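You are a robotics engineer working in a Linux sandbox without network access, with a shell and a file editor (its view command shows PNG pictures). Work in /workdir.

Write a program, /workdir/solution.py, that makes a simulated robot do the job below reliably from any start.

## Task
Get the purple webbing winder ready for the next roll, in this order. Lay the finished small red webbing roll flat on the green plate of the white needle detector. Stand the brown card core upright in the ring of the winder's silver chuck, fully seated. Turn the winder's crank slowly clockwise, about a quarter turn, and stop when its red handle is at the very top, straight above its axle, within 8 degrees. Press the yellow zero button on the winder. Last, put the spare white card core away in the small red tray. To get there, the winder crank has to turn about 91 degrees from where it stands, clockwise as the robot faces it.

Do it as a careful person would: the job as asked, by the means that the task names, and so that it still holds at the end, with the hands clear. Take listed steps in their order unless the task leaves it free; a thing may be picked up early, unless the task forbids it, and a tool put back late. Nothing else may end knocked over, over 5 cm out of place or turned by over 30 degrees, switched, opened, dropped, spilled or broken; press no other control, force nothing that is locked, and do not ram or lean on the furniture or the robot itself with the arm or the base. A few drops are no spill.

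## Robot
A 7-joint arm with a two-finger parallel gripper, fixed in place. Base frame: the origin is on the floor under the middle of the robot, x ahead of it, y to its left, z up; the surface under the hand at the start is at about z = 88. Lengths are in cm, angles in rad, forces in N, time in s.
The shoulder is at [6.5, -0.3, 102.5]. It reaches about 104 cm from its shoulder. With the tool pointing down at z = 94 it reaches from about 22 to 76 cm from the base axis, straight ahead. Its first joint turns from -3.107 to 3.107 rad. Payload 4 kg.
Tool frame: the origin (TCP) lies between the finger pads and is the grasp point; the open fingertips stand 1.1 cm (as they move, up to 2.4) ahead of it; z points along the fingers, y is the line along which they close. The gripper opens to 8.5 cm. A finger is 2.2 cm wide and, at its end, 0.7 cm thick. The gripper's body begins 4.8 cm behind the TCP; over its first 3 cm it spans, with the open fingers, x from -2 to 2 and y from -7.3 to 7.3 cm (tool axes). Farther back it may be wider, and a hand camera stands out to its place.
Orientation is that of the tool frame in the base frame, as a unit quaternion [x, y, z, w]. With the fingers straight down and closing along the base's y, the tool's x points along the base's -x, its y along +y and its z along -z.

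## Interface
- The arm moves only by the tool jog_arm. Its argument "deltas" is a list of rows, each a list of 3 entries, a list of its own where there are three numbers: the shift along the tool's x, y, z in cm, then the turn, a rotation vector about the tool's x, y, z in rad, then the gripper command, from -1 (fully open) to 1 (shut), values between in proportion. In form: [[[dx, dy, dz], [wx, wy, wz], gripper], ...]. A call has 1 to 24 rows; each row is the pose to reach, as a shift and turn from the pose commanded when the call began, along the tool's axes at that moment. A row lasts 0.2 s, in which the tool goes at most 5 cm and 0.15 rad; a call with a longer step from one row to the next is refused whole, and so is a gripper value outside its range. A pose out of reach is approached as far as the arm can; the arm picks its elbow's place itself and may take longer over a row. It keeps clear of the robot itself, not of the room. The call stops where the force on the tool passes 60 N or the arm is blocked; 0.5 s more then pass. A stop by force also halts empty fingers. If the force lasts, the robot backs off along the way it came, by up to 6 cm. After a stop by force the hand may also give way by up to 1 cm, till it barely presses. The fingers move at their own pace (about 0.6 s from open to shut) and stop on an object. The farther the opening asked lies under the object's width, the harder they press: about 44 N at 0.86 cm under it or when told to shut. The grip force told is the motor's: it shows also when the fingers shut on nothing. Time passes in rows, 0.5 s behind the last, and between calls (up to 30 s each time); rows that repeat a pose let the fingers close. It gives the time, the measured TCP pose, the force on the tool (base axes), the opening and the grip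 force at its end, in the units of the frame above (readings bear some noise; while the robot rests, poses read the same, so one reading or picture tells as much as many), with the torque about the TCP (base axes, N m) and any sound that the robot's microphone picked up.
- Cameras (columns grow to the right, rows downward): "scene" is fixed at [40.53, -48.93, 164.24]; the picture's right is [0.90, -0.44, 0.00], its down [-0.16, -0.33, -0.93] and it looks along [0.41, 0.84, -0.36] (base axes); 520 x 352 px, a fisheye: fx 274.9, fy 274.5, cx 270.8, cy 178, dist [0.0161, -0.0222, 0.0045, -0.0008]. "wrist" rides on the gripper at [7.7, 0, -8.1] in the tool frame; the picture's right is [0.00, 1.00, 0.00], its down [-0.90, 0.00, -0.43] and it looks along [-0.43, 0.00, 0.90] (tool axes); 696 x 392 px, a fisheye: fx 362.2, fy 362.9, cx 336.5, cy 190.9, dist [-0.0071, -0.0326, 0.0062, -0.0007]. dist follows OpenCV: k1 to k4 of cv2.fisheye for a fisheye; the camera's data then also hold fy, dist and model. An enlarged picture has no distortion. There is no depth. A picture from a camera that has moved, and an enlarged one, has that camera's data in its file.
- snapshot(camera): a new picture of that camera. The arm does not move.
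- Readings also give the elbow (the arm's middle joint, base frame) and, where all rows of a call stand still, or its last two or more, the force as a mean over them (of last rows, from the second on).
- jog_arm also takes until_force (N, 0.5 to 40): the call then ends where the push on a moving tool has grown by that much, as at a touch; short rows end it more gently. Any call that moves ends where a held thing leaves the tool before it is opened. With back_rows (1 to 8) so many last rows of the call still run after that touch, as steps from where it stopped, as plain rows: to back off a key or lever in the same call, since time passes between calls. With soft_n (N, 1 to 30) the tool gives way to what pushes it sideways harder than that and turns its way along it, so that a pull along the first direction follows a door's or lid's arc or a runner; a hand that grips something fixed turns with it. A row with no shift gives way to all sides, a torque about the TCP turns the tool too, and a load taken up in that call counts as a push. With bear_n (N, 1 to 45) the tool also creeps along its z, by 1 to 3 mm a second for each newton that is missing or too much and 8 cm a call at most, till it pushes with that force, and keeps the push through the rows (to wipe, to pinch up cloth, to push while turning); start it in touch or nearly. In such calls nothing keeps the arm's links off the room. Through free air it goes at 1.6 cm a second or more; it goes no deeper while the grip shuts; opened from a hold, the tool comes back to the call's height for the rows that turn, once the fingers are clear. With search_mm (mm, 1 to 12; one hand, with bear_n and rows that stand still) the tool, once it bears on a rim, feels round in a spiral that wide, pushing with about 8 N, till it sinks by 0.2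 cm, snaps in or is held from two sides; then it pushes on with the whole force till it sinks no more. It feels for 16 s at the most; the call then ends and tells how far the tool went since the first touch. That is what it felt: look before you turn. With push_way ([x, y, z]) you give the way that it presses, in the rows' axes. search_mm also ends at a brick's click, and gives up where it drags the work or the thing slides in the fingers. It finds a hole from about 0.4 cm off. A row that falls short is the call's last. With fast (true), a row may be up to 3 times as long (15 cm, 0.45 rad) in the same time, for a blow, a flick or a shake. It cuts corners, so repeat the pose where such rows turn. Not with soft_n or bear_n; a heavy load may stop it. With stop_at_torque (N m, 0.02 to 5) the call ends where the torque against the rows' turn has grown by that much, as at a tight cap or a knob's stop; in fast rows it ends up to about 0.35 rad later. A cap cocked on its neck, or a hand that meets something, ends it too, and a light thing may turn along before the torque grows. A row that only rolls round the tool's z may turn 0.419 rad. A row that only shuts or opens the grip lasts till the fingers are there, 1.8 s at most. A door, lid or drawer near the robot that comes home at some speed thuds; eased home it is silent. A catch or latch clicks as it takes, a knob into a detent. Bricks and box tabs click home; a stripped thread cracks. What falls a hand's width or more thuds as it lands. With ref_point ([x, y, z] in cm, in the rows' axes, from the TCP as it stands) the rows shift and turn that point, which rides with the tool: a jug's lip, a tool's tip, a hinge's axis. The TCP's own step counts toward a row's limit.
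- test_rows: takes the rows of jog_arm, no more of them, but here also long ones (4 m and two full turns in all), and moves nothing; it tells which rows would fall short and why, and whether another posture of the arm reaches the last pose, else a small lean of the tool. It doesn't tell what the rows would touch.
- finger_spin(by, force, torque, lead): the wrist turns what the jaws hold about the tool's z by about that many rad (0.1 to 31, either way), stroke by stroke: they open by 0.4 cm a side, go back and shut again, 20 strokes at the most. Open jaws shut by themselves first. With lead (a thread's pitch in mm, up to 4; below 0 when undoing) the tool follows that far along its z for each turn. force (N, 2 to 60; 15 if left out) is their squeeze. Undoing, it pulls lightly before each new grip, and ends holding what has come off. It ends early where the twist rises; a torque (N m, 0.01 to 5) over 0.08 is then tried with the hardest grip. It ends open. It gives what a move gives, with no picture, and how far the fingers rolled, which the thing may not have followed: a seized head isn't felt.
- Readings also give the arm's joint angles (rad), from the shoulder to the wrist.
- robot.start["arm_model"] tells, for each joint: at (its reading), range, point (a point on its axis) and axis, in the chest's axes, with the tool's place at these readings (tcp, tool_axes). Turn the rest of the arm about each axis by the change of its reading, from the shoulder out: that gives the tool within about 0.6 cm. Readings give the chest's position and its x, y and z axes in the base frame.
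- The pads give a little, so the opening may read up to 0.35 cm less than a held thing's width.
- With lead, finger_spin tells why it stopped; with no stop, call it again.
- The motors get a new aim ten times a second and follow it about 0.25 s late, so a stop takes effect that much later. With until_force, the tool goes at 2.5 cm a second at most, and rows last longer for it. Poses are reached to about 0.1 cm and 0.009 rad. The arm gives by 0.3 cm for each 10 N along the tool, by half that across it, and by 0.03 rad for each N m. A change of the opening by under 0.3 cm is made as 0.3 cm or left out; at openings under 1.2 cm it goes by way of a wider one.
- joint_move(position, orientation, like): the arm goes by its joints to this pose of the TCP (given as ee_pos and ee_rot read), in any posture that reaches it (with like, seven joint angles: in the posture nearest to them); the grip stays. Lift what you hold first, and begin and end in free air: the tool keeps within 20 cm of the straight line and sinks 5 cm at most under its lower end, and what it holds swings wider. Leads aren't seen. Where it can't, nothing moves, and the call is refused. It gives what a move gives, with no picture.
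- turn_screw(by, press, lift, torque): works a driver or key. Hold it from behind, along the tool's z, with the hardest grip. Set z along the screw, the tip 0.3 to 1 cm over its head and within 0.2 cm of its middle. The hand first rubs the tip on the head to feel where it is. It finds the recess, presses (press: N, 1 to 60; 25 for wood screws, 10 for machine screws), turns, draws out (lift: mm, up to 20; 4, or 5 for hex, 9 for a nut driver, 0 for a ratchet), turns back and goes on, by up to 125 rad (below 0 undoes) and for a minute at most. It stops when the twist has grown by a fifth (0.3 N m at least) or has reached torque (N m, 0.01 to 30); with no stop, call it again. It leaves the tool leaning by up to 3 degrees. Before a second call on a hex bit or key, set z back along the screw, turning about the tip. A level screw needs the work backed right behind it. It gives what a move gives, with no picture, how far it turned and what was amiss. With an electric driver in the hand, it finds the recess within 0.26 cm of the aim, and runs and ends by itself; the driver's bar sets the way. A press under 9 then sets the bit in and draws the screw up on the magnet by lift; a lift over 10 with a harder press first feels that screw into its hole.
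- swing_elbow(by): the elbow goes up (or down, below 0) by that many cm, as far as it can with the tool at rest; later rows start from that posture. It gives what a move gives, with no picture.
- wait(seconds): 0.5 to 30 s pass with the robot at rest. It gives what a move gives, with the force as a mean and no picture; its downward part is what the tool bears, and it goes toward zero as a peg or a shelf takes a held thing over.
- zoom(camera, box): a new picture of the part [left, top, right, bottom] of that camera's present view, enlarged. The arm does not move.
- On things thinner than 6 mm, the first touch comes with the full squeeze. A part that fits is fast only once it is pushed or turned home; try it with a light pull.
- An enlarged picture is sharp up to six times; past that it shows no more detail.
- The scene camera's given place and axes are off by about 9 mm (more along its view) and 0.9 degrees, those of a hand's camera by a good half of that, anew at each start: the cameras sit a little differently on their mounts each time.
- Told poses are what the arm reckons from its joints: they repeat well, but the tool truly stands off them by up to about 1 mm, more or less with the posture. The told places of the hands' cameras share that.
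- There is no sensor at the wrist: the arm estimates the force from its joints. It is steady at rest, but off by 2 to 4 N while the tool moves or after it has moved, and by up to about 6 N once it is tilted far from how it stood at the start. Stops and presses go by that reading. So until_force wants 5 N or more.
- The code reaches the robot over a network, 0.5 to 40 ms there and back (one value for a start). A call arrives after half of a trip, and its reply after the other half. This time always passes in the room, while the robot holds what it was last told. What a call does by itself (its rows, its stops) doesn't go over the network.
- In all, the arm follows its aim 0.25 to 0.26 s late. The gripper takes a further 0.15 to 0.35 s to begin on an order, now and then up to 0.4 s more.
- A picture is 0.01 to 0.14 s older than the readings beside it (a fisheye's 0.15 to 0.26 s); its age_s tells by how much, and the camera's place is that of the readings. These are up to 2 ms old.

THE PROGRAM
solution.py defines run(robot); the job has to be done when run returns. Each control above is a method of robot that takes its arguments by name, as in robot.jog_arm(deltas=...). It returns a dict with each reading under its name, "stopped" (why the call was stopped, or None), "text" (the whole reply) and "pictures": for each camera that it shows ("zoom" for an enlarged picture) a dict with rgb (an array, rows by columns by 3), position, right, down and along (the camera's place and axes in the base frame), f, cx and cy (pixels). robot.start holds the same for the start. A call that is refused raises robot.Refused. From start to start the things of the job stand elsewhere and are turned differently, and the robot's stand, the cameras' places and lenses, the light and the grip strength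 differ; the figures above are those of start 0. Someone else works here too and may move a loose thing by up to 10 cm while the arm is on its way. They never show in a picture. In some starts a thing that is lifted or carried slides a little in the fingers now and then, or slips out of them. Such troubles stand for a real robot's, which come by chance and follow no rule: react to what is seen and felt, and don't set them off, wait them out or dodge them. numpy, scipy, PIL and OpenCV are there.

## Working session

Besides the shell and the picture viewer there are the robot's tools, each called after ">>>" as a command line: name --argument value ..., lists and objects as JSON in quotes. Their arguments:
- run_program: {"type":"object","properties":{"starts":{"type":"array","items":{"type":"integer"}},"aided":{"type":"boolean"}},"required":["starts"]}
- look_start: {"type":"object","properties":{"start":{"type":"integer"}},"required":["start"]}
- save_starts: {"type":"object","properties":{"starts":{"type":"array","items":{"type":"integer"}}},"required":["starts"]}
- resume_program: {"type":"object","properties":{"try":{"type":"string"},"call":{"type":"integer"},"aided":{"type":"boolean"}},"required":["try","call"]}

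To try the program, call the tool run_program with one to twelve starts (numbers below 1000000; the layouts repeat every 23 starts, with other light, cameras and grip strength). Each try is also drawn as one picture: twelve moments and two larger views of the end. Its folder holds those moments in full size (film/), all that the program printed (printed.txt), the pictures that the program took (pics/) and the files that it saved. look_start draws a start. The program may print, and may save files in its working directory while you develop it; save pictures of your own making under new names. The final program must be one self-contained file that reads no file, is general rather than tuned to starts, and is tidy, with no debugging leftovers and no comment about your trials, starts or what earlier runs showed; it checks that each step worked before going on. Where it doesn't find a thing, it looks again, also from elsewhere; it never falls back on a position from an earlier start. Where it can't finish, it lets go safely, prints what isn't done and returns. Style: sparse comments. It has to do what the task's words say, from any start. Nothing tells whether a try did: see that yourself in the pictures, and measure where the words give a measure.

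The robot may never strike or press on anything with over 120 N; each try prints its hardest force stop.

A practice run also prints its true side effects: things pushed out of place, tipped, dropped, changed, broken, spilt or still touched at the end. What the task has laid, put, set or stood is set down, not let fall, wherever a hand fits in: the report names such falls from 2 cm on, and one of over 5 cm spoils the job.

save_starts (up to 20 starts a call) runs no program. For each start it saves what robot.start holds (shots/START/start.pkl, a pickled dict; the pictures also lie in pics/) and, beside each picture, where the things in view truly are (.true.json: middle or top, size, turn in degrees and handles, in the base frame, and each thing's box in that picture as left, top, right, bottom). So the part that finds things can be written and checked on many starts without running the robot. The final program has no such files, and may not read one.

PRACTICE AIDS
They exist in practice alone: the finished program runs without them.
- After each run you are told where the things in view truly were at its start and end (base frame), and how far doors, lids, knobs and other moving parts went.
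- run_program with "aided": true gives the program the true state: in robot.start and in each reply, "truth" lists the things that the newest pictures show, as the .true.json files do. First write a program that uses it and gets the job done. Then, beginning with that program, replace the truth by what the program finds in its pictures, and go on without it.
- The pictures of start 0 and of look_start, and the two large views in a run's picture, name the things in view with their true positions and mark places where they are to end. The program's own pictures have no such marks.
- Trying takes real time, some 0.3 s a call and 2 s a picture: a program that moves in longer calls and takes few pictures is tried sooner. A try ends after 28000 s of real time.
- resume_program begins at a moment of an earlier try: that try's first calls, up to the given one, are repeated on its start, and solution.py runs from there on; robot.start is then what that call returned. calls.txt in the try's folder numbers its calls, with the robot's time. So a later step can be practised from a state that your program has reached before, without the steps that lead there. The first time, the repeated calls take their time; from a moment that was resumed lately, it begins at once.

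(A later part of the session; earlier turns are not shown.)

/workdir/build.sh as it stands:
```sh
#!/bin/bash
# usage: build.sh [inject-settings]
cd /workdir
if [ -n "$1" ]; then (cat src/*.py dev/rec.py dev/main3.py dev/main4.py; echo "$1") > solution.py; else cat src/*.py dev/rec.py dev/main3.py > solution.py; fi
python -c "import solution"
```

```bash
cd /workdir && sed -n 1,340p src/40_job.py
```

```text
Grip = namedtuple("Grip", "pose opening squeeze width merit")
Hold = namedtuple("Hold", "name lie grip")
HOME = Pose(np.array([40, 10, BENCH + 46]), hand(0, 28))


def in_tool(pose, lie):
    return Lie((lie.centre - pose.pos) @ pose.axes, lie.axis @ pose.axes)


def in_base(pose, lie):
    return Lie(pose.carry(lie.centre), pose.axes @ lie.axis)


def backed(pose, by):
    return pose.shifted(-by * pose.axes[:, 2])


def line(first, last, step):
    n = int(np.linalg.norm(last.pos - first.pos) / step) + 1
    return [Pose(pos, last.axes) for pos in np.linspace(first.pos, last.pos, n + 1)[1:]]


def wall_grips(tube, lie):
    """Grips with one finger in a tube's hole: they can be firm without crushing it."""
    top = lie.axis * np.copysign(1, lie.axis[2])
    bite, wall = min(2.7, tube.height - 0.5), tube.outer - tube.inner
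    for tilt, yaw in product((0, 12, 24), range(0, 360, 15)):
        axes = upright_to(top) @ hand(yaw, tilt)
        middle = lie.centre + (tube.height - bite) / 2 * top - (tip_reach(wall) - bite / 2) * axes[:, 2]
        for side in (-1, 1):
            pose = Pose(middle + side * (tube.inner + wall / 2) * axes[:, 1], axes)
            yield Grip(pose, wall + 2.3, 0.0, wall, -0.01 * tilt)


def girth_grips(tube, lie):
    """Light grips across a tube on its side, slanted so that the hand can stand it up."""
    width = 2 * tube.outer
    for top in (lie.axis, -lie.axis):
        frame = turn("z", direction(top)) @ turn("y", np.degrees(np.arccos(top[2])))
        for tilt, spin, back in product((35, 45, 55, 65, 80, 95), (0, 20, -20), (0.4, 1.1)):
            for axes in (frame @ hand(spin, tilt), frame @ hand(spin + 180, -tilt)):
                yield Grip(backed(Pose(lie.centre + 0.8 * top, axes), back), width + 1.9, width - 0.3, width,
                           -0.005 * (abs(tilt - 45) + abs(spin)) - 0.3 * back)


def side_grips(tube, lie):
    """Light grips across a standing tube, for one that stands under something."""
    top, width = lie.axis * np.copysign(1, lie.axis[2]), 2 * tube.outer
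    for tilt, yaw, back in product((40, 52, 64), range(0, 360, 15), (0.4, 1.1)):
        pose = backed(Pose(lie.centre + 0.6 * top, upright_to(top) @ hand(yaw, tilt)), back)
        yield Grip(pose, width + 1.9, width - 0.3, width, -0.7 - 0.005 * abs(tilt - 45) - 0.3 * back)


def end_grips(tube, lie):
    """Light grips on both ends of a tube that lies against something."""
    for side, tilt in product((90, -90), (0, 20, -20, 40, -40)):
        axes = hand(direction(lie.axis) + side, tilt)
        yield Grip(backed(Pose(lie.centre, axes), 1.6), tube.height + 1.9, tube.height - 0.3, tube.height,
                   -0.4 - 0.005 * abs(tilt))


def grips(tube, lie):
    if slant(lie.axis) < 55:
        yield from wall_grips(tube, lie)
    if tube == CORE:
        yield from (girth_grips if slant(lie.axis) > 35 else side_grips)(tube, lie)
    if slant(lie.axis) > 80 and tube == CORE:
        yield from end_grips(tube, lie)


class Scout:
    """Moves the hand about and keeps track of where things are."""

    def __init__(self, robot):
        self.arm = Arm(robot)
        self.mount = np.zeros(6)
        self.room = self.winder = self.plate = self.tray = self.wood = self.crank = self.hold = None
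        self.lies, self.views, self.unsure, self.fallen = {}, [], set(), set()

    def balls(self):
        if not self.hold:
            return hand_balls(self.arm.opening)
        return np.vstack([hand_balls(self.hold.grip.width), tube_balls(TUBES[self.hold.name], self.hold.lie)])

    def route(self, goal, balls):
        """Rows up, across and down, at the least height that keeps well off everything, or None."""
        arm, start = self.arm, self.arm.pose
        ends = self.room.clearance(balls, [start, goal]) - 0.2
        for margin, z in product((1.0, 0.2), np.arange(max(start.pos[2], goal.pos[2]), BENCH + 55, 2)):
            first, last = (arm.within_reach(Pose(at_height(pose.pos, z), pose.axes)) for pose in (start, goal))
            up, across, down = arm.between(start, first), arm.between(first, last), arm.between(last, goal)
            if (arm.reaches(up[1:] + across + down) and self.room.clearance(balls, across) > margin + 1.3
                    and self.room.clearance(balls, arm.between(start, first, 1) + arm.between(last, goal, 1))
                    > min(margin, ends)):
                return up + up[-1:] + across + across[-1:] + down
        return None

    def detour(self, goal, balls):
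        """Level rows that take the held thing round the front of an obstacle instead of high over it, or None."""
        def gap(*poses):
            return self.room.clearance(balls, poses)

        arm, start, front = self.arm, self.arm.pose, -self.winder.axes[:, 0]
        first, last = (Pose(at_height(pose.pos, max(start.pos[2], goal.pos[2] + 1.5)), pose.axes)
                       for pose in (start, goal))
        up, direct, down = arm.between(start, first, 1), arm.between(first, last), arm.between(last, goal, 1)
        if gap(*(pose.shifted(4 * UP) for pose in direct)) > 2.3 or gap(*up, *down) < 0.7:
            return None
        steps, bulge = np.arange(1, len(direct) + 1), np.zeros(len(direct))
        for step, pose in zip(steps, direct[:-1]):
            by = next((by for by in range(30) if gap(pose.shifted(by * front)) > 2), 30)
            bulge = np.maximum(bulge, np.interp(steps, [0, step, steps[-1]], [0, by, 0]))
        stops = [first] + [pose.shifted(by * front) for pose, by in zip(direct, bulge)]
        across = [row for pair in zip(stops, stops[1:]) for row in arm.between(*pair, 3.3)]
        inland = [self.winder.inland(row.carry(self.hold.lie.centre)) for row in [start] + across]
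        if arm.reaches(across) and gap(*across) > min(1.6, gap(first) - 0.2) and min(inland) >= min(4.5, inland[0] - 1):
            return [first, first] + across + [last, goal]
        return None

    def travel(self, goal):
        arm, balls = self.arm, self.balls()
        rows = arm.posture(goal) and (self.hold and self.detour(goal, balls)
                                      or (self.route(goal, balls) if self.room else arm.between(arm.pose, goal)))
        if not rows:
            raise NoWay("there is no clear way for the hand")
        arrived = arm.follow(rows)
        self.check_hold()
        if not arrived:
            raise (NoWay if "out of reach" in arm.now["text"] else Mishap)("the hand was stopped on its way")
        arm.raise_elbow()

    def check_hold(self):
        if self.hold and not self.arm.holds(self.hold.grip.width):
            name, lie = self.hold.name, in_base(self.arm.pose, self.hold.lie)
            self.hold = None
            self.lies[name] = Lie(at_height(lie.centre, BENCH + 10), UP)
            self.unsure.add(name)
            self.fallen.add(name)
            raise Mishap(f"the {name} slipped out of the fingers")

    def look(self):
        view = self.arm.look(self.mount)
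        self.check_hold()
        if self.hold:
            tube, lie = TUBES[self.hold.name], in_base(view.tool, self.hold.lie)
            if tube == CORE:
                fit = measure_tube([view], tube, lie)
                if fit.good(0.3, 0.75) and not alike(fit.x, lie, 0.3, 3):
                    lie = fit.x
                    self.hold = self.hold._replace(lie=in_tool(view.tool, lie))
            view.hide(cylinder(tube, lie), 0.5)
        if self.crank is not None:
            for part in self.winder.crank_parts(self.crank):
                view.hide(cylinder(*part), 0.15)
        if self.room:
            self.room.note(view)
        self.views = self.views[-24:] + [view]
        return view

    def look_at(self, target, distance, yaw=0, tilt=28):
        for farther in (0, 3, 6, 10):
            pose = self.arm.viewpoint(target, distance + farther, yaw, tilt)
            if not self.room or self.room.clearance(self.balls(), [pose]) > 2.5:
                self.travel(pose)
                return self.look()
        raise NoWay("there is no room to look from")

    def beside(self, target):
        """Stations that look past the target, to its left, to its right and short of it."""
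        bearing = self.arm.bearing(target)
        points = [target + 10 * heading(bearing + way) for way in (98, -98, 180)]
        return [(point, 26, bearing - self.arm.bearing(point), 28) for point in points]

    def second_sights(self, name, target, sight):
        """Stations that show the top of a thing unhidden and from another side than along the sight, best first."""
        def merit(station):
            eye = self.arm.viewpoint(*station).carry(CAMERA_PLACE)
            hidden = self.room.hidden(circle(target + CORE.height / 2 * UP, CORE.outer, n=16), eye, [name, "clutter"])
            return min(np.linalg.norm(unit(target - eye) - sight), 0.6) - hidden - 0.005 * station[3]

        slanting = [(target, 27, yaw, 62) for yaw in (0, 45, -45, 90, -90)]
        return sorted(self.beside(target) + slanting, key=merit, reverse=True)

    def tour(self, stations):
        for station in stations:
            try:
                yield self.look_at(*station)
            except NoWay:
                continue

    def search(self, what, finder, near=None, recent=0, aslant=False):
        """The finder's result in one of the recent views, else in new ones: near the place, then all over."""
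        stations = [] if near is None or aslant else [(near, 27)]
        if near is not None:
            stations += self.beside(near) + [(near, 27, yaw, 45) for yaw in (-60, 60)]
        stations += [(at_height(self.arm.shoulder + reach * heading(bearing), BENCH), distance, yaw, tilt)
                     for reach, distance, yaw, tilt in ((45, 42, 0, 28), (62, 42, 0, 48), (42, 36, -70, 25),
                                                        (56, 36, 70, 25))
                     for bearing in (60, 30, 0, -30)]
        for view in chain(self.views[::-1][:recent], self.tour(stations)):
            found = finder(view)
            if found is not None:
                return found
        raise Failed(f"the {what} was not found")

    def survey(self):
        arm = self.arm
        arm.move(arm.pose.shifted(max(0, BENCH + 34 - arm.pose.pos[2]) * UP))
        arm.swing(HOME)
        self.look()

        def roll_on_chuck(view):
            return find_roll(view, BENCH + RING_TOP + ROLL.height / 2)

        chuck = at_height(self.search(RED, roll_on_chuck, recent=1).centre, BENCH)
        front = chuck - 10 * heading(arm.bearing(chuck)) + 10 * heading(arm.bearing(chuck) + 110)
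        for turned in (0, 25, -25):
            for station in ((front, 42, 70 + turned, 18), (chuck + 12 * UP, 34, turned - 10, 50),
                            (front, 42, turned - 80, 18)):
                self.look_at(*station)
            self.mount, sound = calibrate(self.views[-7:], front)
            if sound:
                break
        else:
            raise Failed("the camera could not be calibrated")
        for view in self.views:
            view.remount(self.mount)
        self.wood = np.median(np.concatenate(
            [tint(view.smooth[colour_mask(view.rgb, "brown") & view.clear]) for view in self.views]), 0)

        roll = self.search(RED, roll_on_chuck, chuck + 15 * UP, recent=4)
        chuck = at_height(roll.centre, BENCH)
        button = self.search("zero button", lambda view: find_button(view, chuck),
                             chuck + BUTTON_TOP * UP + 8 * heading(arm.bearing(chuck)), recent=4)
        crank_views = self.views[-3:]
        middle, yaw, _ = self.search("green plate", find_plate, recent=99)
        self.look_at(middle - 12 * heading(yaw), 40, 0, 42)
        self.plate = self.search("green plate", find_plate, recent=99)

        self.room = Room(chuck, self.wood)
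        for view in self.views:
            self.room.note(view)
        self.room.solids["robot"] = [rod_solid(arm.shoulder - 10 * UP, UP, 7.5, 40)]
        self.room.put("detector", detector_solids(*self.plate))
        self.note_winder(chuck, button)
        self.remember(RED, roll)
        self.measure_crank(crank_views)
        self.locate_tray(recent=99)
        for name in (BROWN, WHITE):
            self.remember(name, self.search(name, lambda view: self.spot(name, view, BENCH + CORE.height / 2),
                                            recent=99))

    def note_winder(self, chuck, button):
        self.winder = Winder(chuck, button)
        self.room.put("winder", self.winder.solids())

    def note_crank(self, angle):
        self.crank = angle
        handle, *rest = (rod_solid(*lie, shape.outer, shape.height) for shape, lie in self.winder.crank_parts(angle))
        self.room.put("handle", [handle])
        self.room.put(CRANK, rest)

    def remember(self, name, lie):
        self.lies[name] = lie
        self.room.put(name, [rod_solid(*lie, TUBES[name].outer, TUBES[name].height)])

    def spot(self, name, view, z):
        """Where the roll or a core stands upright in this view with its middle at the height z, or None."""
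        if name == RED:
            return find_roll(view, z)
        for kind, lie in find_cores(view, z, self.wood):
            if (kind == name and (self.room.gap(circle(lie.centre, 4.5)) > 0).mean() > 0.25
                    and self.room.distance(lie.centre, [name, "clutter"]) > 1):
                return lie
        return None

    def suspects(self, name, view):
        """The lies in which the roll or a core seems to show in one view, the likeliest first."""
        tube, tried = TUBES[name], []

        def likely(lie):
            return (self.winder.inland(lie.centre) > -1 and self.room.distance(lie.centre, [name, "clutter"]) > 0.3
                    and self.room.distance(lie.centre, [name]) < tube.outer + 1.5
                    and (name == RED or core_kind(view, lie, self.wood) == name))

        def guesses():
            yield 0.6, [self.lies[name]]
            if name != RED:
                yield 0.75, [lie for _, lie in find_cores(view, BENCH + CORE.height / 2, self.wood)]
            yield 0.75, roll_guesses(view) if name == RED else core_guesses(view)

        for least, batch in guesses():
            fits = [measure_tube([view], tube, guess) for guess in batch if likely(guess)]
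            for fit in sorted(fits, key=lambda fit: -fit.met):
                if fit.good(0.5, least) and likely(fit.x) and not any(alike(fit.x, lie, 1, 25) for lie in tried):
                    tried.append(fit.x)
                    yield fit.x

    def confirm(self, name, view, rough):
        """The lie near the rough one that fits both this view and a new one from aside, or None."""
        sight, expected = unit(rough.centre - view.pos), self.lies[name]
        starts = [Lie(rough.centre + deeper * sight, rough.axis) for deeper in (0, 1.5, -1.5)]
        starts += [expected] if alike(rough, expected, 3, 40) else []
        for other in islice(self.tour(self.second_sights(name, rough.centre, sight)), 2):
            fit = max((measure_tube([view, other], TUBES[name], start) for start in starts), key=lambda fit: fit.met)
            if slant(fit.x.axis) > 35 and bareness(view, other, fit.x.centre) > 0.75:
                return None
            if (fit.good(0.5, 0.68 if alike(fit.x, expected, 0.7, 6) else 0.78)
                    and unit(fit.x.centre - other.pos) @ sight < np.cos(np.radians(14))):
                return fit.x if slant(fit.x.axis) > 3 else Lie(fit.x.centre, UP)
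        return None

    def examine(self, name):
        """Find the roll or a core, however it lies."""
        def finder(view):
            found = (self.confirm(name, view, rough) for rough in islice(self.suspects(name, view), 2))
            return next(filter(None, found), None)

        self.remember(name, self.search(name, finder, self.lies[name].centre, aslant=True))

    def locate_tray(self, recent=0):
        self.tray = self.search(TRAY, find_tray, self.tray and self.tray[0] + TRAY_SIZE[2] * UP, recent)
        self.room.put(TRAY, tray_solids(*self.tray))

    def measure_crank(self, views=()):
        target = self.winder.point([HANDLE_X, 0, AXLE_HEIGHT + 3])
        stations = [(target + side * self.winder.axes[:, 1], 27, yaw, tilt)
                    for yaw, tilt in ((-self.arm.bearing(target), 25), (50, 35), (-60, 35)) for side in (10, -10)]
        fresh, views, self.crank = self.tour(stations), list(views), None
        while len(views) < 2 or (angle := find_handle(views, self.winder)) is None:
            views = views[-1:] + [next(fresh, None)]
            if views[-1] is None:
                raise Failed("the crank's handle was not found")
        self.note_crank(angle)

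    def doubt_surroundings(self):
        places = {TRAY: self.tray[0], **{name: lie.centre for name, lie in self.lies.items()}}
        self.unsure |= {CRANK, *(name for name, place in places.items() if apart(place, self.arm.pose.pos) < 15)}
```

```bash
cd /workdir && sed -n 341,700p src/40_job.py
```

```text
    def take_stock(self):
        """Look again at whatever may have moved; what has fallen comes first."""
        if self.arm.twisted():
            self.travel(HOME)
            self.arm.swing(HOME)
        for name in sorted((RED, WHITE, TRAY, BROWN, CRANK), key=lambda name: name in self.room.solids):
            if name in self.unsure:
                {TRAY: self.locate_tray, CRANK: self.measure_crank}.get(name, partial(self.examine, name))()
                self.unsure.remove(name)


class Carrier(Scout):
    """Takes the roll and the cores and sets them down."""

    OVERHEAD = {RED: 2.5, BROWN: RING_TOP - PLATTER_TOP + 1.8, WHITE: TRAY_SIZE[2] + 2}

    def __init__(self, robot):
        super().__init__(robot)
        self.missed = []

    def placings(self, name, held, opening, spots):
        """Poses that give a thing, held so, the lie of one of the spots, the best first."""
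        level = upright_to(hand(0, 0) @ held.axis * -np.copysign(1, held.axis[2])).T @ hand(0, 0)
        hand_only, thing = hand_balls(opening), tube_balls(TUBES[name], held)
        options = []
        for (rank, spot), yaw in product(enumerate(spots), range(-180, 180, 15)):
            axes = upright_to(spot.axis) @ turn("z", yaw) @ level
            pose = Pose(spot.centre - axes @ held.centre, axes)
            over = pose.shifted(self.OVERHEAD[name] * UP)
            if self.arm.reaches([pose, over, backed(pose, 4)]):
                gap = min(self.room.clearance(hand_only, [pose, backed(pose, 2), backed(pose, 4), over], [name]),
                          self.room.clearance(thing, [over], [name]))
                if gap > 0.1:
                    options.append((min(gap, 1.2) - 0.05 * rank - 0.001 * abs(self.arm.polar(pose)[3]), pose))
        return [pose for _, pose in sorted(options, key=lambda option: -option[0])]

    def way_out(self, name, grip, held):
        """The gap and the rows of the clearest way to lift a thing free, straight up or after a shift aside."""
        tube, but = TUBES[name], [name, "bench"]
        thing = tube_balls(tube, held)
        balls = np.vstack([hand_balls(grip.width), thing])
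        overlap = max(0, 0.3 - self.room.clearance(thing, [grip.pose], but))
        asides, options = [np.zeros(3), *circle(0, 2, n=8), *circle(0, 4.5, n=12), *circle(0, 7.5, n=18)], []
        for lift, aside in product((1.2, 0.3), asides):
            raised = grip.pose.shifted(lift * UP)
            rows = line(raised, raised.shifted(aside), 0.8)
            rows += line(rows[-1], self.arm.within_reach(rows[-1].shifted(tube.height * UP)), 0.8)
            if self.arm.reaches(rows):
                onward = line(rows[-1], rows[-1].shifted(10 * UP), 1.5)
                gap = self.room.clearance(balls, rows + onward, but) + overlap
                options.append((min(gap, 1.0) - 0.02 * np.linalg.norm(aside) - 0.1 * (lift < 1), [raised] + rows))
                if gap > 1:
                    break
        return max(options, key=lambda option: option[0], default=(-1, None))

    def plan_grip(self, name, spots):
        """The grip and way out that leave the most room and let the thing be set down on one of the spots."""
        lie, ranked = self.lies[name], []
        for grip in grips(TUBES[name], lie):
            way_in = [backed(grip.pose, by) for by in (0, 1.2, 2.5, 4.5, HOVER)]
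            if self.arm.reaches([way_in[0], way_in[-1], grip.pose.shifted(1.2 * UP)]):
                balls = hand_balls(grip.opening)
                gap = min(self.room.clearance(balls, way_in, [name, "bench"]),
                          2 * self.room.clearance(balls, way_in[:1], [name]))
                failures = sum(np.linalg.norm(pose.pos - grip.pose.pos) < 1.2 for pose in self.missed)
                if gap > 0:
                    ranked.append((min(gap, 1.2) + grip.merit - 0.5 * failures
                                   - 0.001 * abs(self.arm.polar(grip.pose)[3]), grip))
        best, placeable = (-9, None, None), {}
        for merit, grip in sorted(ranked, key=lambda option: -option[0]):
            if merit <= best[0] + 0.25:
                break
            held = in_tool(grip.pose, lie)
            kind = tuple(np.round(np.r_[held], 1))
            if kind not in placeable:
                placeable[kind] = bool(self.placings(name, held, grip.opening, spots))
            if placeable[kind]:
                room_out, rows = self.way_out(name, grip, held)
                if (room_out > 0 and merit + room_out - 1 > best[0]
                        and self.route(backed(grip.pose, HOVER), hand_balls(grip.opening))):
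                    best = (merit + room_out - 1, grip, rows)
        if best[1] is None:
            raise NoWay(f"there is no room to take the {name}")
        return best[1:]

    def approach(self, name, spots):
        """Bring the open fingers over a thing that is seen to be still there; returns the grip and way out."""
        for attempt in range(5):
            lie = self.lies[name]
            grip, way_out = self.plan_grip(name, spots)
            self.arm.opening = grip.opening
            self.travel(backed(grip.pose, HOVER))
            seen = self.spot(name, self.look(), lie.centre[2]) if slant(lie.axis) < 3 else lie
            if seen is None and attempt == 0:
                self.examine(name)
                continue
            self.remember(name, seen or lie)
            shift = self.lies[name].centre - lie.centre
            if np.linalg.norm(shift) < 0.6:
                return grip._replace(pose=grip.pose.shifted(shift)), [row.shifted(shift) for row in way_out]
        raise Mishap(f"the {name} does not stay in its place")

    def take(self, name, spots):
        arm = self.arm
        grip, way_out = self.approach(name, spots)
        arm.move(backed(grip.pose, HOVER - 2))
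        if arm.follow(line(arm.pose, grip.pose, 0.4), until_force=8):
            arm.grip(grip.squeeze)
        if not arm.holds(grip.width):
            arm.grip(grip.opening)
            arm.move(backed(grip.pose, HOVER), 1.5)
            self.missed.append(grip.pose)
            raise Mishap(f"the fingers missed the {name}")
        self.hold = Hold(name, in_tool(grip.pose, self.lies[name]), grip)
        self.fallen.discard(name)
        del self.room.solids[name]
        lifted = arm.follow(way_out)
        self.check_hold()
        if not lifted:
            raise Mishap(f"the {name} caught on something")

    def bring(self, spots):
        """Carry the held thing over one of the spots; returns the pose that sets it down there."""
        name, held, grip = self.hold
        for pose in self.placings(name, held, grip.opening, spots)[:6]:
            try:
                self.travel(pose.shifted(self.OVERHEAD[name] * UP))
                return pose
            except NoWay:
                continue
        raise NoWay(f"there is no room to set the {name} down")

    def lower(self, pose):
        """Lower the held thing till it touches; returns by how much the hand is then above the pose."""
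        arm, near = self.arm, pose.shifted(1.6 * UP)
        arm.move(Pose(at_height(pose.pos, arm.pose.pos[2]), pose.axes))
        arm.follow(line(arm.pose, near, 0.45) + line(near, pose.shifted(-1.2 * UP), 0.2), until_force=7)
        self.check_hold()
        return arm.pose.pos[2] - pose.pos[2]

    def release(self):
        (name, held, grip), arm = self.hold, self.arm
        arm.grip(grip.opening)
        self.hold = None
        self.remember(name, in_base(arm.pose, held))
        self.unsure.add(name)
        # slowly at first, so that a thing that clings to a finger slides off
        arm.follow([backed(arm.pose, by) for by in (*np.linspace(0.15, 1.8, 12), 2.8, 4)])

    def set_down(self, spots, in_tray=False):
        """Set the held thing on one of spots(), once a look shows it and its place as planned."""
        name, arm = self.hold.name, self.arm
        for attempt in range(5):
            planned, held = spots(), self.hold.lie
            pose = self.bring(planned)
            view = self.look()
            if in_tray and (attempt == 0 or find_tray(view)):
                self.locate_tray(recent=1)
            shift = spots()[0].centre - planned[0].centre
            if (held is self.hold.lie and np.linalg.norm(shift) < 0.6
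                    and np.linalg.norm(arm.pose.pos - pose.pos) < self.OVERHEAD[name] + 0.5):
                break
        else:
            raise Mishap(f"the {name} or its place keeps moving")
        pose = pose.shifted(shift)
        if self.lower(pose) > (2 if name == RED else 0.65):
            arm.move(Pose(at_height(arm.pose.pos, pose.pos[2] + self.OVERHEAD[name]), pose.axes), 1.5)
            raise Mishap(f"the {name} met something on its way down")
        self.release()

    def spare_spots(self, name, lying=False):
        """Free places on the bench near a thing, for it to stand or to lie crosswise to the arm."""
        tube, centre = TUBES[name], self.lies[name].centre
        grid = level_grid(at_height(centre, BENCH + (tube.outer if lying else tube.height / 2)), 30, 5).reshape(-1, 3)
        room = np.minimum(self.room.distance(grid, [name, "bench"]), self.winder.inland(grid)) - tube.outer
        merits = np.minimum(room, 9) - 0.1 * np.linalg.norm(grid - centre, axis=1)
        return [Lie(grid[i], heading(self.arm.bearing(grid[i]) + side) if lying else UP)
                for i in np.argsort(-merits)[:6] if room[i] > 3 for side in ((90, -90) if lying else (0,))]

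    def put(self, name, spots, in_tray=False):
        """Take a thing to one of spots(); one that cannot go straight there is moved to where it can."""
        for places in (spots, partial(self.spare_spots, name), partial(self.spare_spots, name, name != RED)):
            try:
                if not self.hold:
                    self.take(name, places())
                return self.set_down(places, in_tray and places is spots)
            except NoWay:
                continue
        self.fallen.discard(name)
        raise NoWay(f"there is no room to move the {name}")

    def let_go(self):
        """Set down whatever is held, on the bench or else right below, and lift the hand clear."""
        arm = self.arm
        with suppress(Failed):
            if self.hold:
                self.set_down(partial(self.spare_spots, self.hold.name))
        with suppress(Failed):
            if self.hold:
                arm.move(Pose(at_height(arm.pose.pos, BENCH), arm.pose.axes), 0.45, until_force=7)
                self.release()
            arm.move(arm.within_reach(Pose(at_height(arm.pose.pos, max(arm.pose.pos[2], BENCH + 28)), arm.pose.axes)))


class Job(Carrier):
    def __init__(self, robot):
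        super().__init__(robot)
        self.zeroed = False
        self.steps = [("laying the red roll on the green plate", self.roll_is_laid, self.lay_roll),
                      ("seating the brown core in the chuck", self.core_is_seated, self.seat_core),
                      ("turning the crank's handle to the top", self.crank_is_up, self.turn_crank),
                      ("pressing the zero button", lambda: self.zeroed, self.press_zero),
                      ("putting the white core in the red tray", self.core_is_stowed, self.stow_core)]
        self.open_steps = self.steps

    def roll_is_laid(self):
        (middle, yaw, size), (centre, axis) = self.plate, self.lies[RED]
        local = (centre - middle) @ turn("z", yaw)
        return (RED not in self.fallen and slant(axis) < 7 and abs(local[2] - ROLL.height / 2) < 0.6
                and all(abs(local[:2]) < size / 2 - ROLL.outer))

    def lay_roll(self):
        middle, yaw, size = self.plate
        self.put(RED, lambda: [Lie(middle + ROLL.height / 2 * UP - nearer * heading(yaw), UP)
                               for nearer in (2, 4, 6, 0) if nearer + ROLL.outer + 1 < size[0] / 2])

    def core_is_seated(self):
        (centre, axis), seat = self.lies[BROWN], self.winder.seat
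        return (BROWN not in self.fallen and slant(axis) < 9 and apart(centre, seat) < 0.9
                and abs(centre[2] - seat[2]) < 0.5)

    def seat_core(self):
        winder = self.winder
        if self.hold or apart(self.lies[BROWN].centre, winder.seat) > PLATTER_RADIUS + CORE.height:
            chuck = self.search("chuck", lambda view: find_chuck(view, winder.chuck), winder.seat - 2 * UP)
            self.note_winder(chuck, winder.button)
        self.unsure.add(CRANK)
        self.put(BROWN, lambda: [Lie(self.winder.seat, UP)])

    def crank_is_up(self):
        return abs(self.crank - 90) < (5.5 if self.zeroed else 4.3)

    def plan_stroke(self, stroke):
        """Rows to the handle, then along its arc; the hand rolls with it so that the pads need not slide."""
        winder, options = self.winder, []
        steps = np.linspace(0, stroke, int(abs(stroke) / 1.95) + 2)
        for lean, tilt, x in product((0, 12, -12, 24, -24), (15, 25, 5), (-12.8, -14.2, -15.6)):
            arc = [backed(Pose(winder.handle(self.crank + turned, x),
                               winder.axes @ turn("x", lean + turned - stroke / 2) @ hand(0, tilt)), 0.3)
                   for turned in steps]
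            way_in, way_out = ([backed(pose, by) for by in np.linspace(8, 0, 6)] for pose in (arc[0], arc[-1]))
            if self.arm.reaches(arc[::6] + way_in[:1] + way_out[:1]):
                gap = min(self.room.clearance(hand_balls(4.5), way_in, ["handle"]),
                          self.room.clearance(hand_balls(4.5), arc[::6] + way_out, ["handle", CRANK]))
                if gap > 0:
                    options.append((min(gap, 1.0) - 0.005 * (abs(lean) + abs(tilt - 15)), way_in, arc))
        if not options:
            raise NoWay("there is no room to turn the crank")
        return max(options, key=lambda option: option[0])[1:]

    def turn_crank(self):
        arm, stroke = self.arm, float(np.clip(90 + HANDLE_LAG - self.crank, -100, 100))
        way_in, arc = self.plan_stroke(stroke)
        self.zeroed, arm.opening = False, 4.5
        self.unsure.add(CRANK)
        self.travel(way_in[0])
        if arm.follow(way_in[1:] + way_in[-1:]):
            arm.grip(1.6)
        turned = arm.holds(2 * HANDLE.outer) and arm.follow(arc[1:])
        arm.grip(4.5)
        arm.move(backed(arm.pose, 8), 1.6)
        if not turned:
            raise Mishap("the crank was not turned all the way")
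        self.note_crank(self.crank + stroke)

    def press_zero(self):
        arm, winder = self.arm, self.winder
        for tilt in (25, 35, 45, 55):
            axes = hand(arm.bearing(winder.button), tilt)
            touch = Pose(winder.button - axes @ [-1.0, 0, tip_reach(0)], axes)
            if arm.posture(touch.shifted(4 * UP)):
                break
        arm.opening = 0
        self.travel(touch.shifted(3 * UP))
        arm.move(touch.shifted(0.6 * UP))
        arm.follow(line(arm.pose, touch.shifted(-0.9 * UP), 0.15), until_force=11)
        self.zeroed = "click" in arm.now["text"]
        arm.move(touch.shifted(4 * UP), 2)
        if not self.zeroed:
            button = self.search("zero button", lambda view: find_button(view, winder.chuck), winder.button)
            self.note_winder(winder.chuck, button)
            raise Mishap("the zero button did not click")

    def core_is_stowed(self):
        local = (self.lies[WHITE].centre - self.tray[0]) @ turn("z", self.tray[1])
        return WHITE not in self.fallen and local[2] < 4.2 and all(abs(local[:2]) < TRAY_SIZE[:2] / 2 - 2)

    def stow_core(self):
        def spots():
            foot, yaw = self.tray
            return [Lie(foot + (TRAY_WALL + CORE.height / 2) * UP + aside * heading(yaw), UP)
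                    for aside in (0, 1.5, -1.5)]

        self.unsure |= {RED, BROWN, TRAY, CRANK}
        self.put(WHITE, spots, in_tray=True)

    def work(self):
        """Do the first step that is not seen to be done, until none is left."""
        self.survey()
        for _ in range(20):
            try:
                if not self.hold:
                    self.take_stock()
                    self.open_steps = [step for step in self.steps if not step[1]()]
                if not self.open_steps:
                    return
                self.open_steps[0][2]()
            except Mishap as mishap:
                print(f"Trying again: {mishap}.")
                self.doubt_surroundings()
        raise Failed("too many tries went wrong")


def run(robot):
    job = Job(robot)
    try:
        job.work()
    except Exception as failure:
        job.let_go()
        print(f"Gave up: {failure}. Not done: {'; '.join(step[0] for step in job.open_steps) or 'the last check'}.")
```

```bash
cd /workdir && cp -r src /tmp/src_b10 && ./build.sh "SEED=0; MODES={RED:['slip'],BROWN:['side','ring'],WHITE:['side','slip'],'chuck':[0.9,1.2]}" && cat dev/main3.py dev/main4.py && wc -l solution.py
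```

```text
_run=run
_mt=measure_tube
def measure_tube(views,tube,guess):
    f=_mt(views,tube,guess)
    if len(views)>1: _pairs.append((round(f.met/max(f.seen,.01),2),round(f.seen,2)))
    return f
_pairs=[]; _out=[]
_ex=Scout.examine
def examine(s,name):
    n=len(s.arm.robot.log); _pairs.clear(); _ex(s,name); n=len(s.arm.robot.log)-n
    l=s.lies[name]
    if n>2 or slant(l.axis)>3 or name in s.fallen or _pairs[-1][0]<.8: print(' ex',name[0],l.centre,'s%.0f'%slant(l.axis),'v',n,'best',*max(_pairs))
Scout.examine=examine
_mc=Scout.measure_crank
def measure_crank(s,views=()):
    n=len(s.arm.robot.log); _mc(s,views); n=len(s.arm.robot.log)-n; _out.append('%.1f'%s.crank+'*'*(n-2))
Scout.measure_crank=measure_crank
def run(robot):
    np.set_printoptions(precision=1,suppress=True,legacy='1.25')
    robot=Rec(robot)
    try: _run(robot)
    finally: robot.save(); print(' crank',*_out)
_bring=Carrier.bring
_todo={}
def dev_slip(job,rows,k):
    arm=job.arm
    if k>20: arm.follow(rows[:k-12]); rows=rows[k-12:]; k=12
    rows=rows[:k+3]; pos,axes=arm.pose
    g=lambda o: float(np.clip(1-2*o/8.5,-1,1))
    arm.now=arm.robot.jog_arm(deltas=[[(axes.T@(p-pos)).tolist(),Rot.from_matrix(axes.T@r).as_rotvec().tolist(),g(arm.opening) if i<k-1 else g(job.hold.grip.opening)] for i,(p,r) in enumerate(rows)])
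    arm.grip(job.hold.grip.opening); arm.grip(0)
    job.check_hold()
def bring(job,spots):
    name,held,grip=job.hold; arm=job.arm; mode=_todo.pop(name,None)
    if mode=='slip':
        goal=job.placings(name,held,grip.opening,spots)[0].shifted(job.OVERHEAD[name]*UP)
        rows=job.route(goal,job.balls()); k=int(len(rows)*_rng.uniform(*FRAC[name])); print(' inject slip',name,k,len(rows))
        dev_slip(job,[arm.pose]+rows+rows[-1:]*3,max(k,2))
    if mode=='side':
        for _ in range(900):
            p=job.winder.point([_rng.uniform(-24,5),_rng.uniform(-26,26),_rng.uniform(8,12)]); ax=hand(arm.bearing(p)+_rng.uniform(-110,110),42)
            goal=Pose(p-ax@held.centre,ax)
            if arm.posture(goal,1) and 0.8<job.room.clearance(job.balls(),[goal]) and 4<job.room.distance(at_height(p,89),['bench'])<10 and job.route(goal,job.balls()): break
        print(' inject side',name,p); job.travel(goal); arm.grip(grip.opening+.6); arm.move(backed(arm.pose,5),1.5); arm.grip(0); job.check_hold()
    if mode=='ring':
        goal=job.placings(name,held,grip.opening,spots)[0].shifted(_rng.uniform(2,3.5)*UP+_rng.uniform(1,2.6)*heading(_rng.uniform(0,360)))
        print(' inject ring'); job.travel(goal); arm.grip(grip.opening); arm.move(backed(arm.pose,4),1.5); arm.grip(0); job.check_hold()
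    return _bring(job,spots)
Carrier.bring=bring
_pg=Carrier.plan_grip
def plan_grip(job,name,spots):
    g,rows=_pg(name=name,spots=spots,self=job)
    if slant(job.lies[name].axis)>3: print(' grip',name[0],'w%.1f'%g.width,job.arm.polar(g.pose)[3:],'spots',len(spots))
    return g,rows
Carrier.plan_grip=plan_grip
_fc=find_chuck
_lo=Carrier.lower
def lower(job,pose):
    if job.hold.name==BROWN and _todo.get('chuck') and apart(pose.pos,job.winder.seat)<6:
        o=_todo.pop('chuck'); pose=pose.shifted(o*heading(_rng.uniform(0,360))); print(' inject chuck offset',o)
    a=_lo(job,pose); print(' lower %.2f'%a); return a
Carrier.lower=lower
FRAC={RED:(.05,.75),BROWN:(.3,1),WHITE:(.1,1)}
_run3=run
def run(robot):
    global _rng
    _rng=np.random.default_rng(int(robot.start['pictures']['wrist']['rgb'].sum())+SEED)
    for name,modes in MODES.items(): _todo[name]=_rng.choice(modes)
    _run3(robot)
1680 solution.py
```

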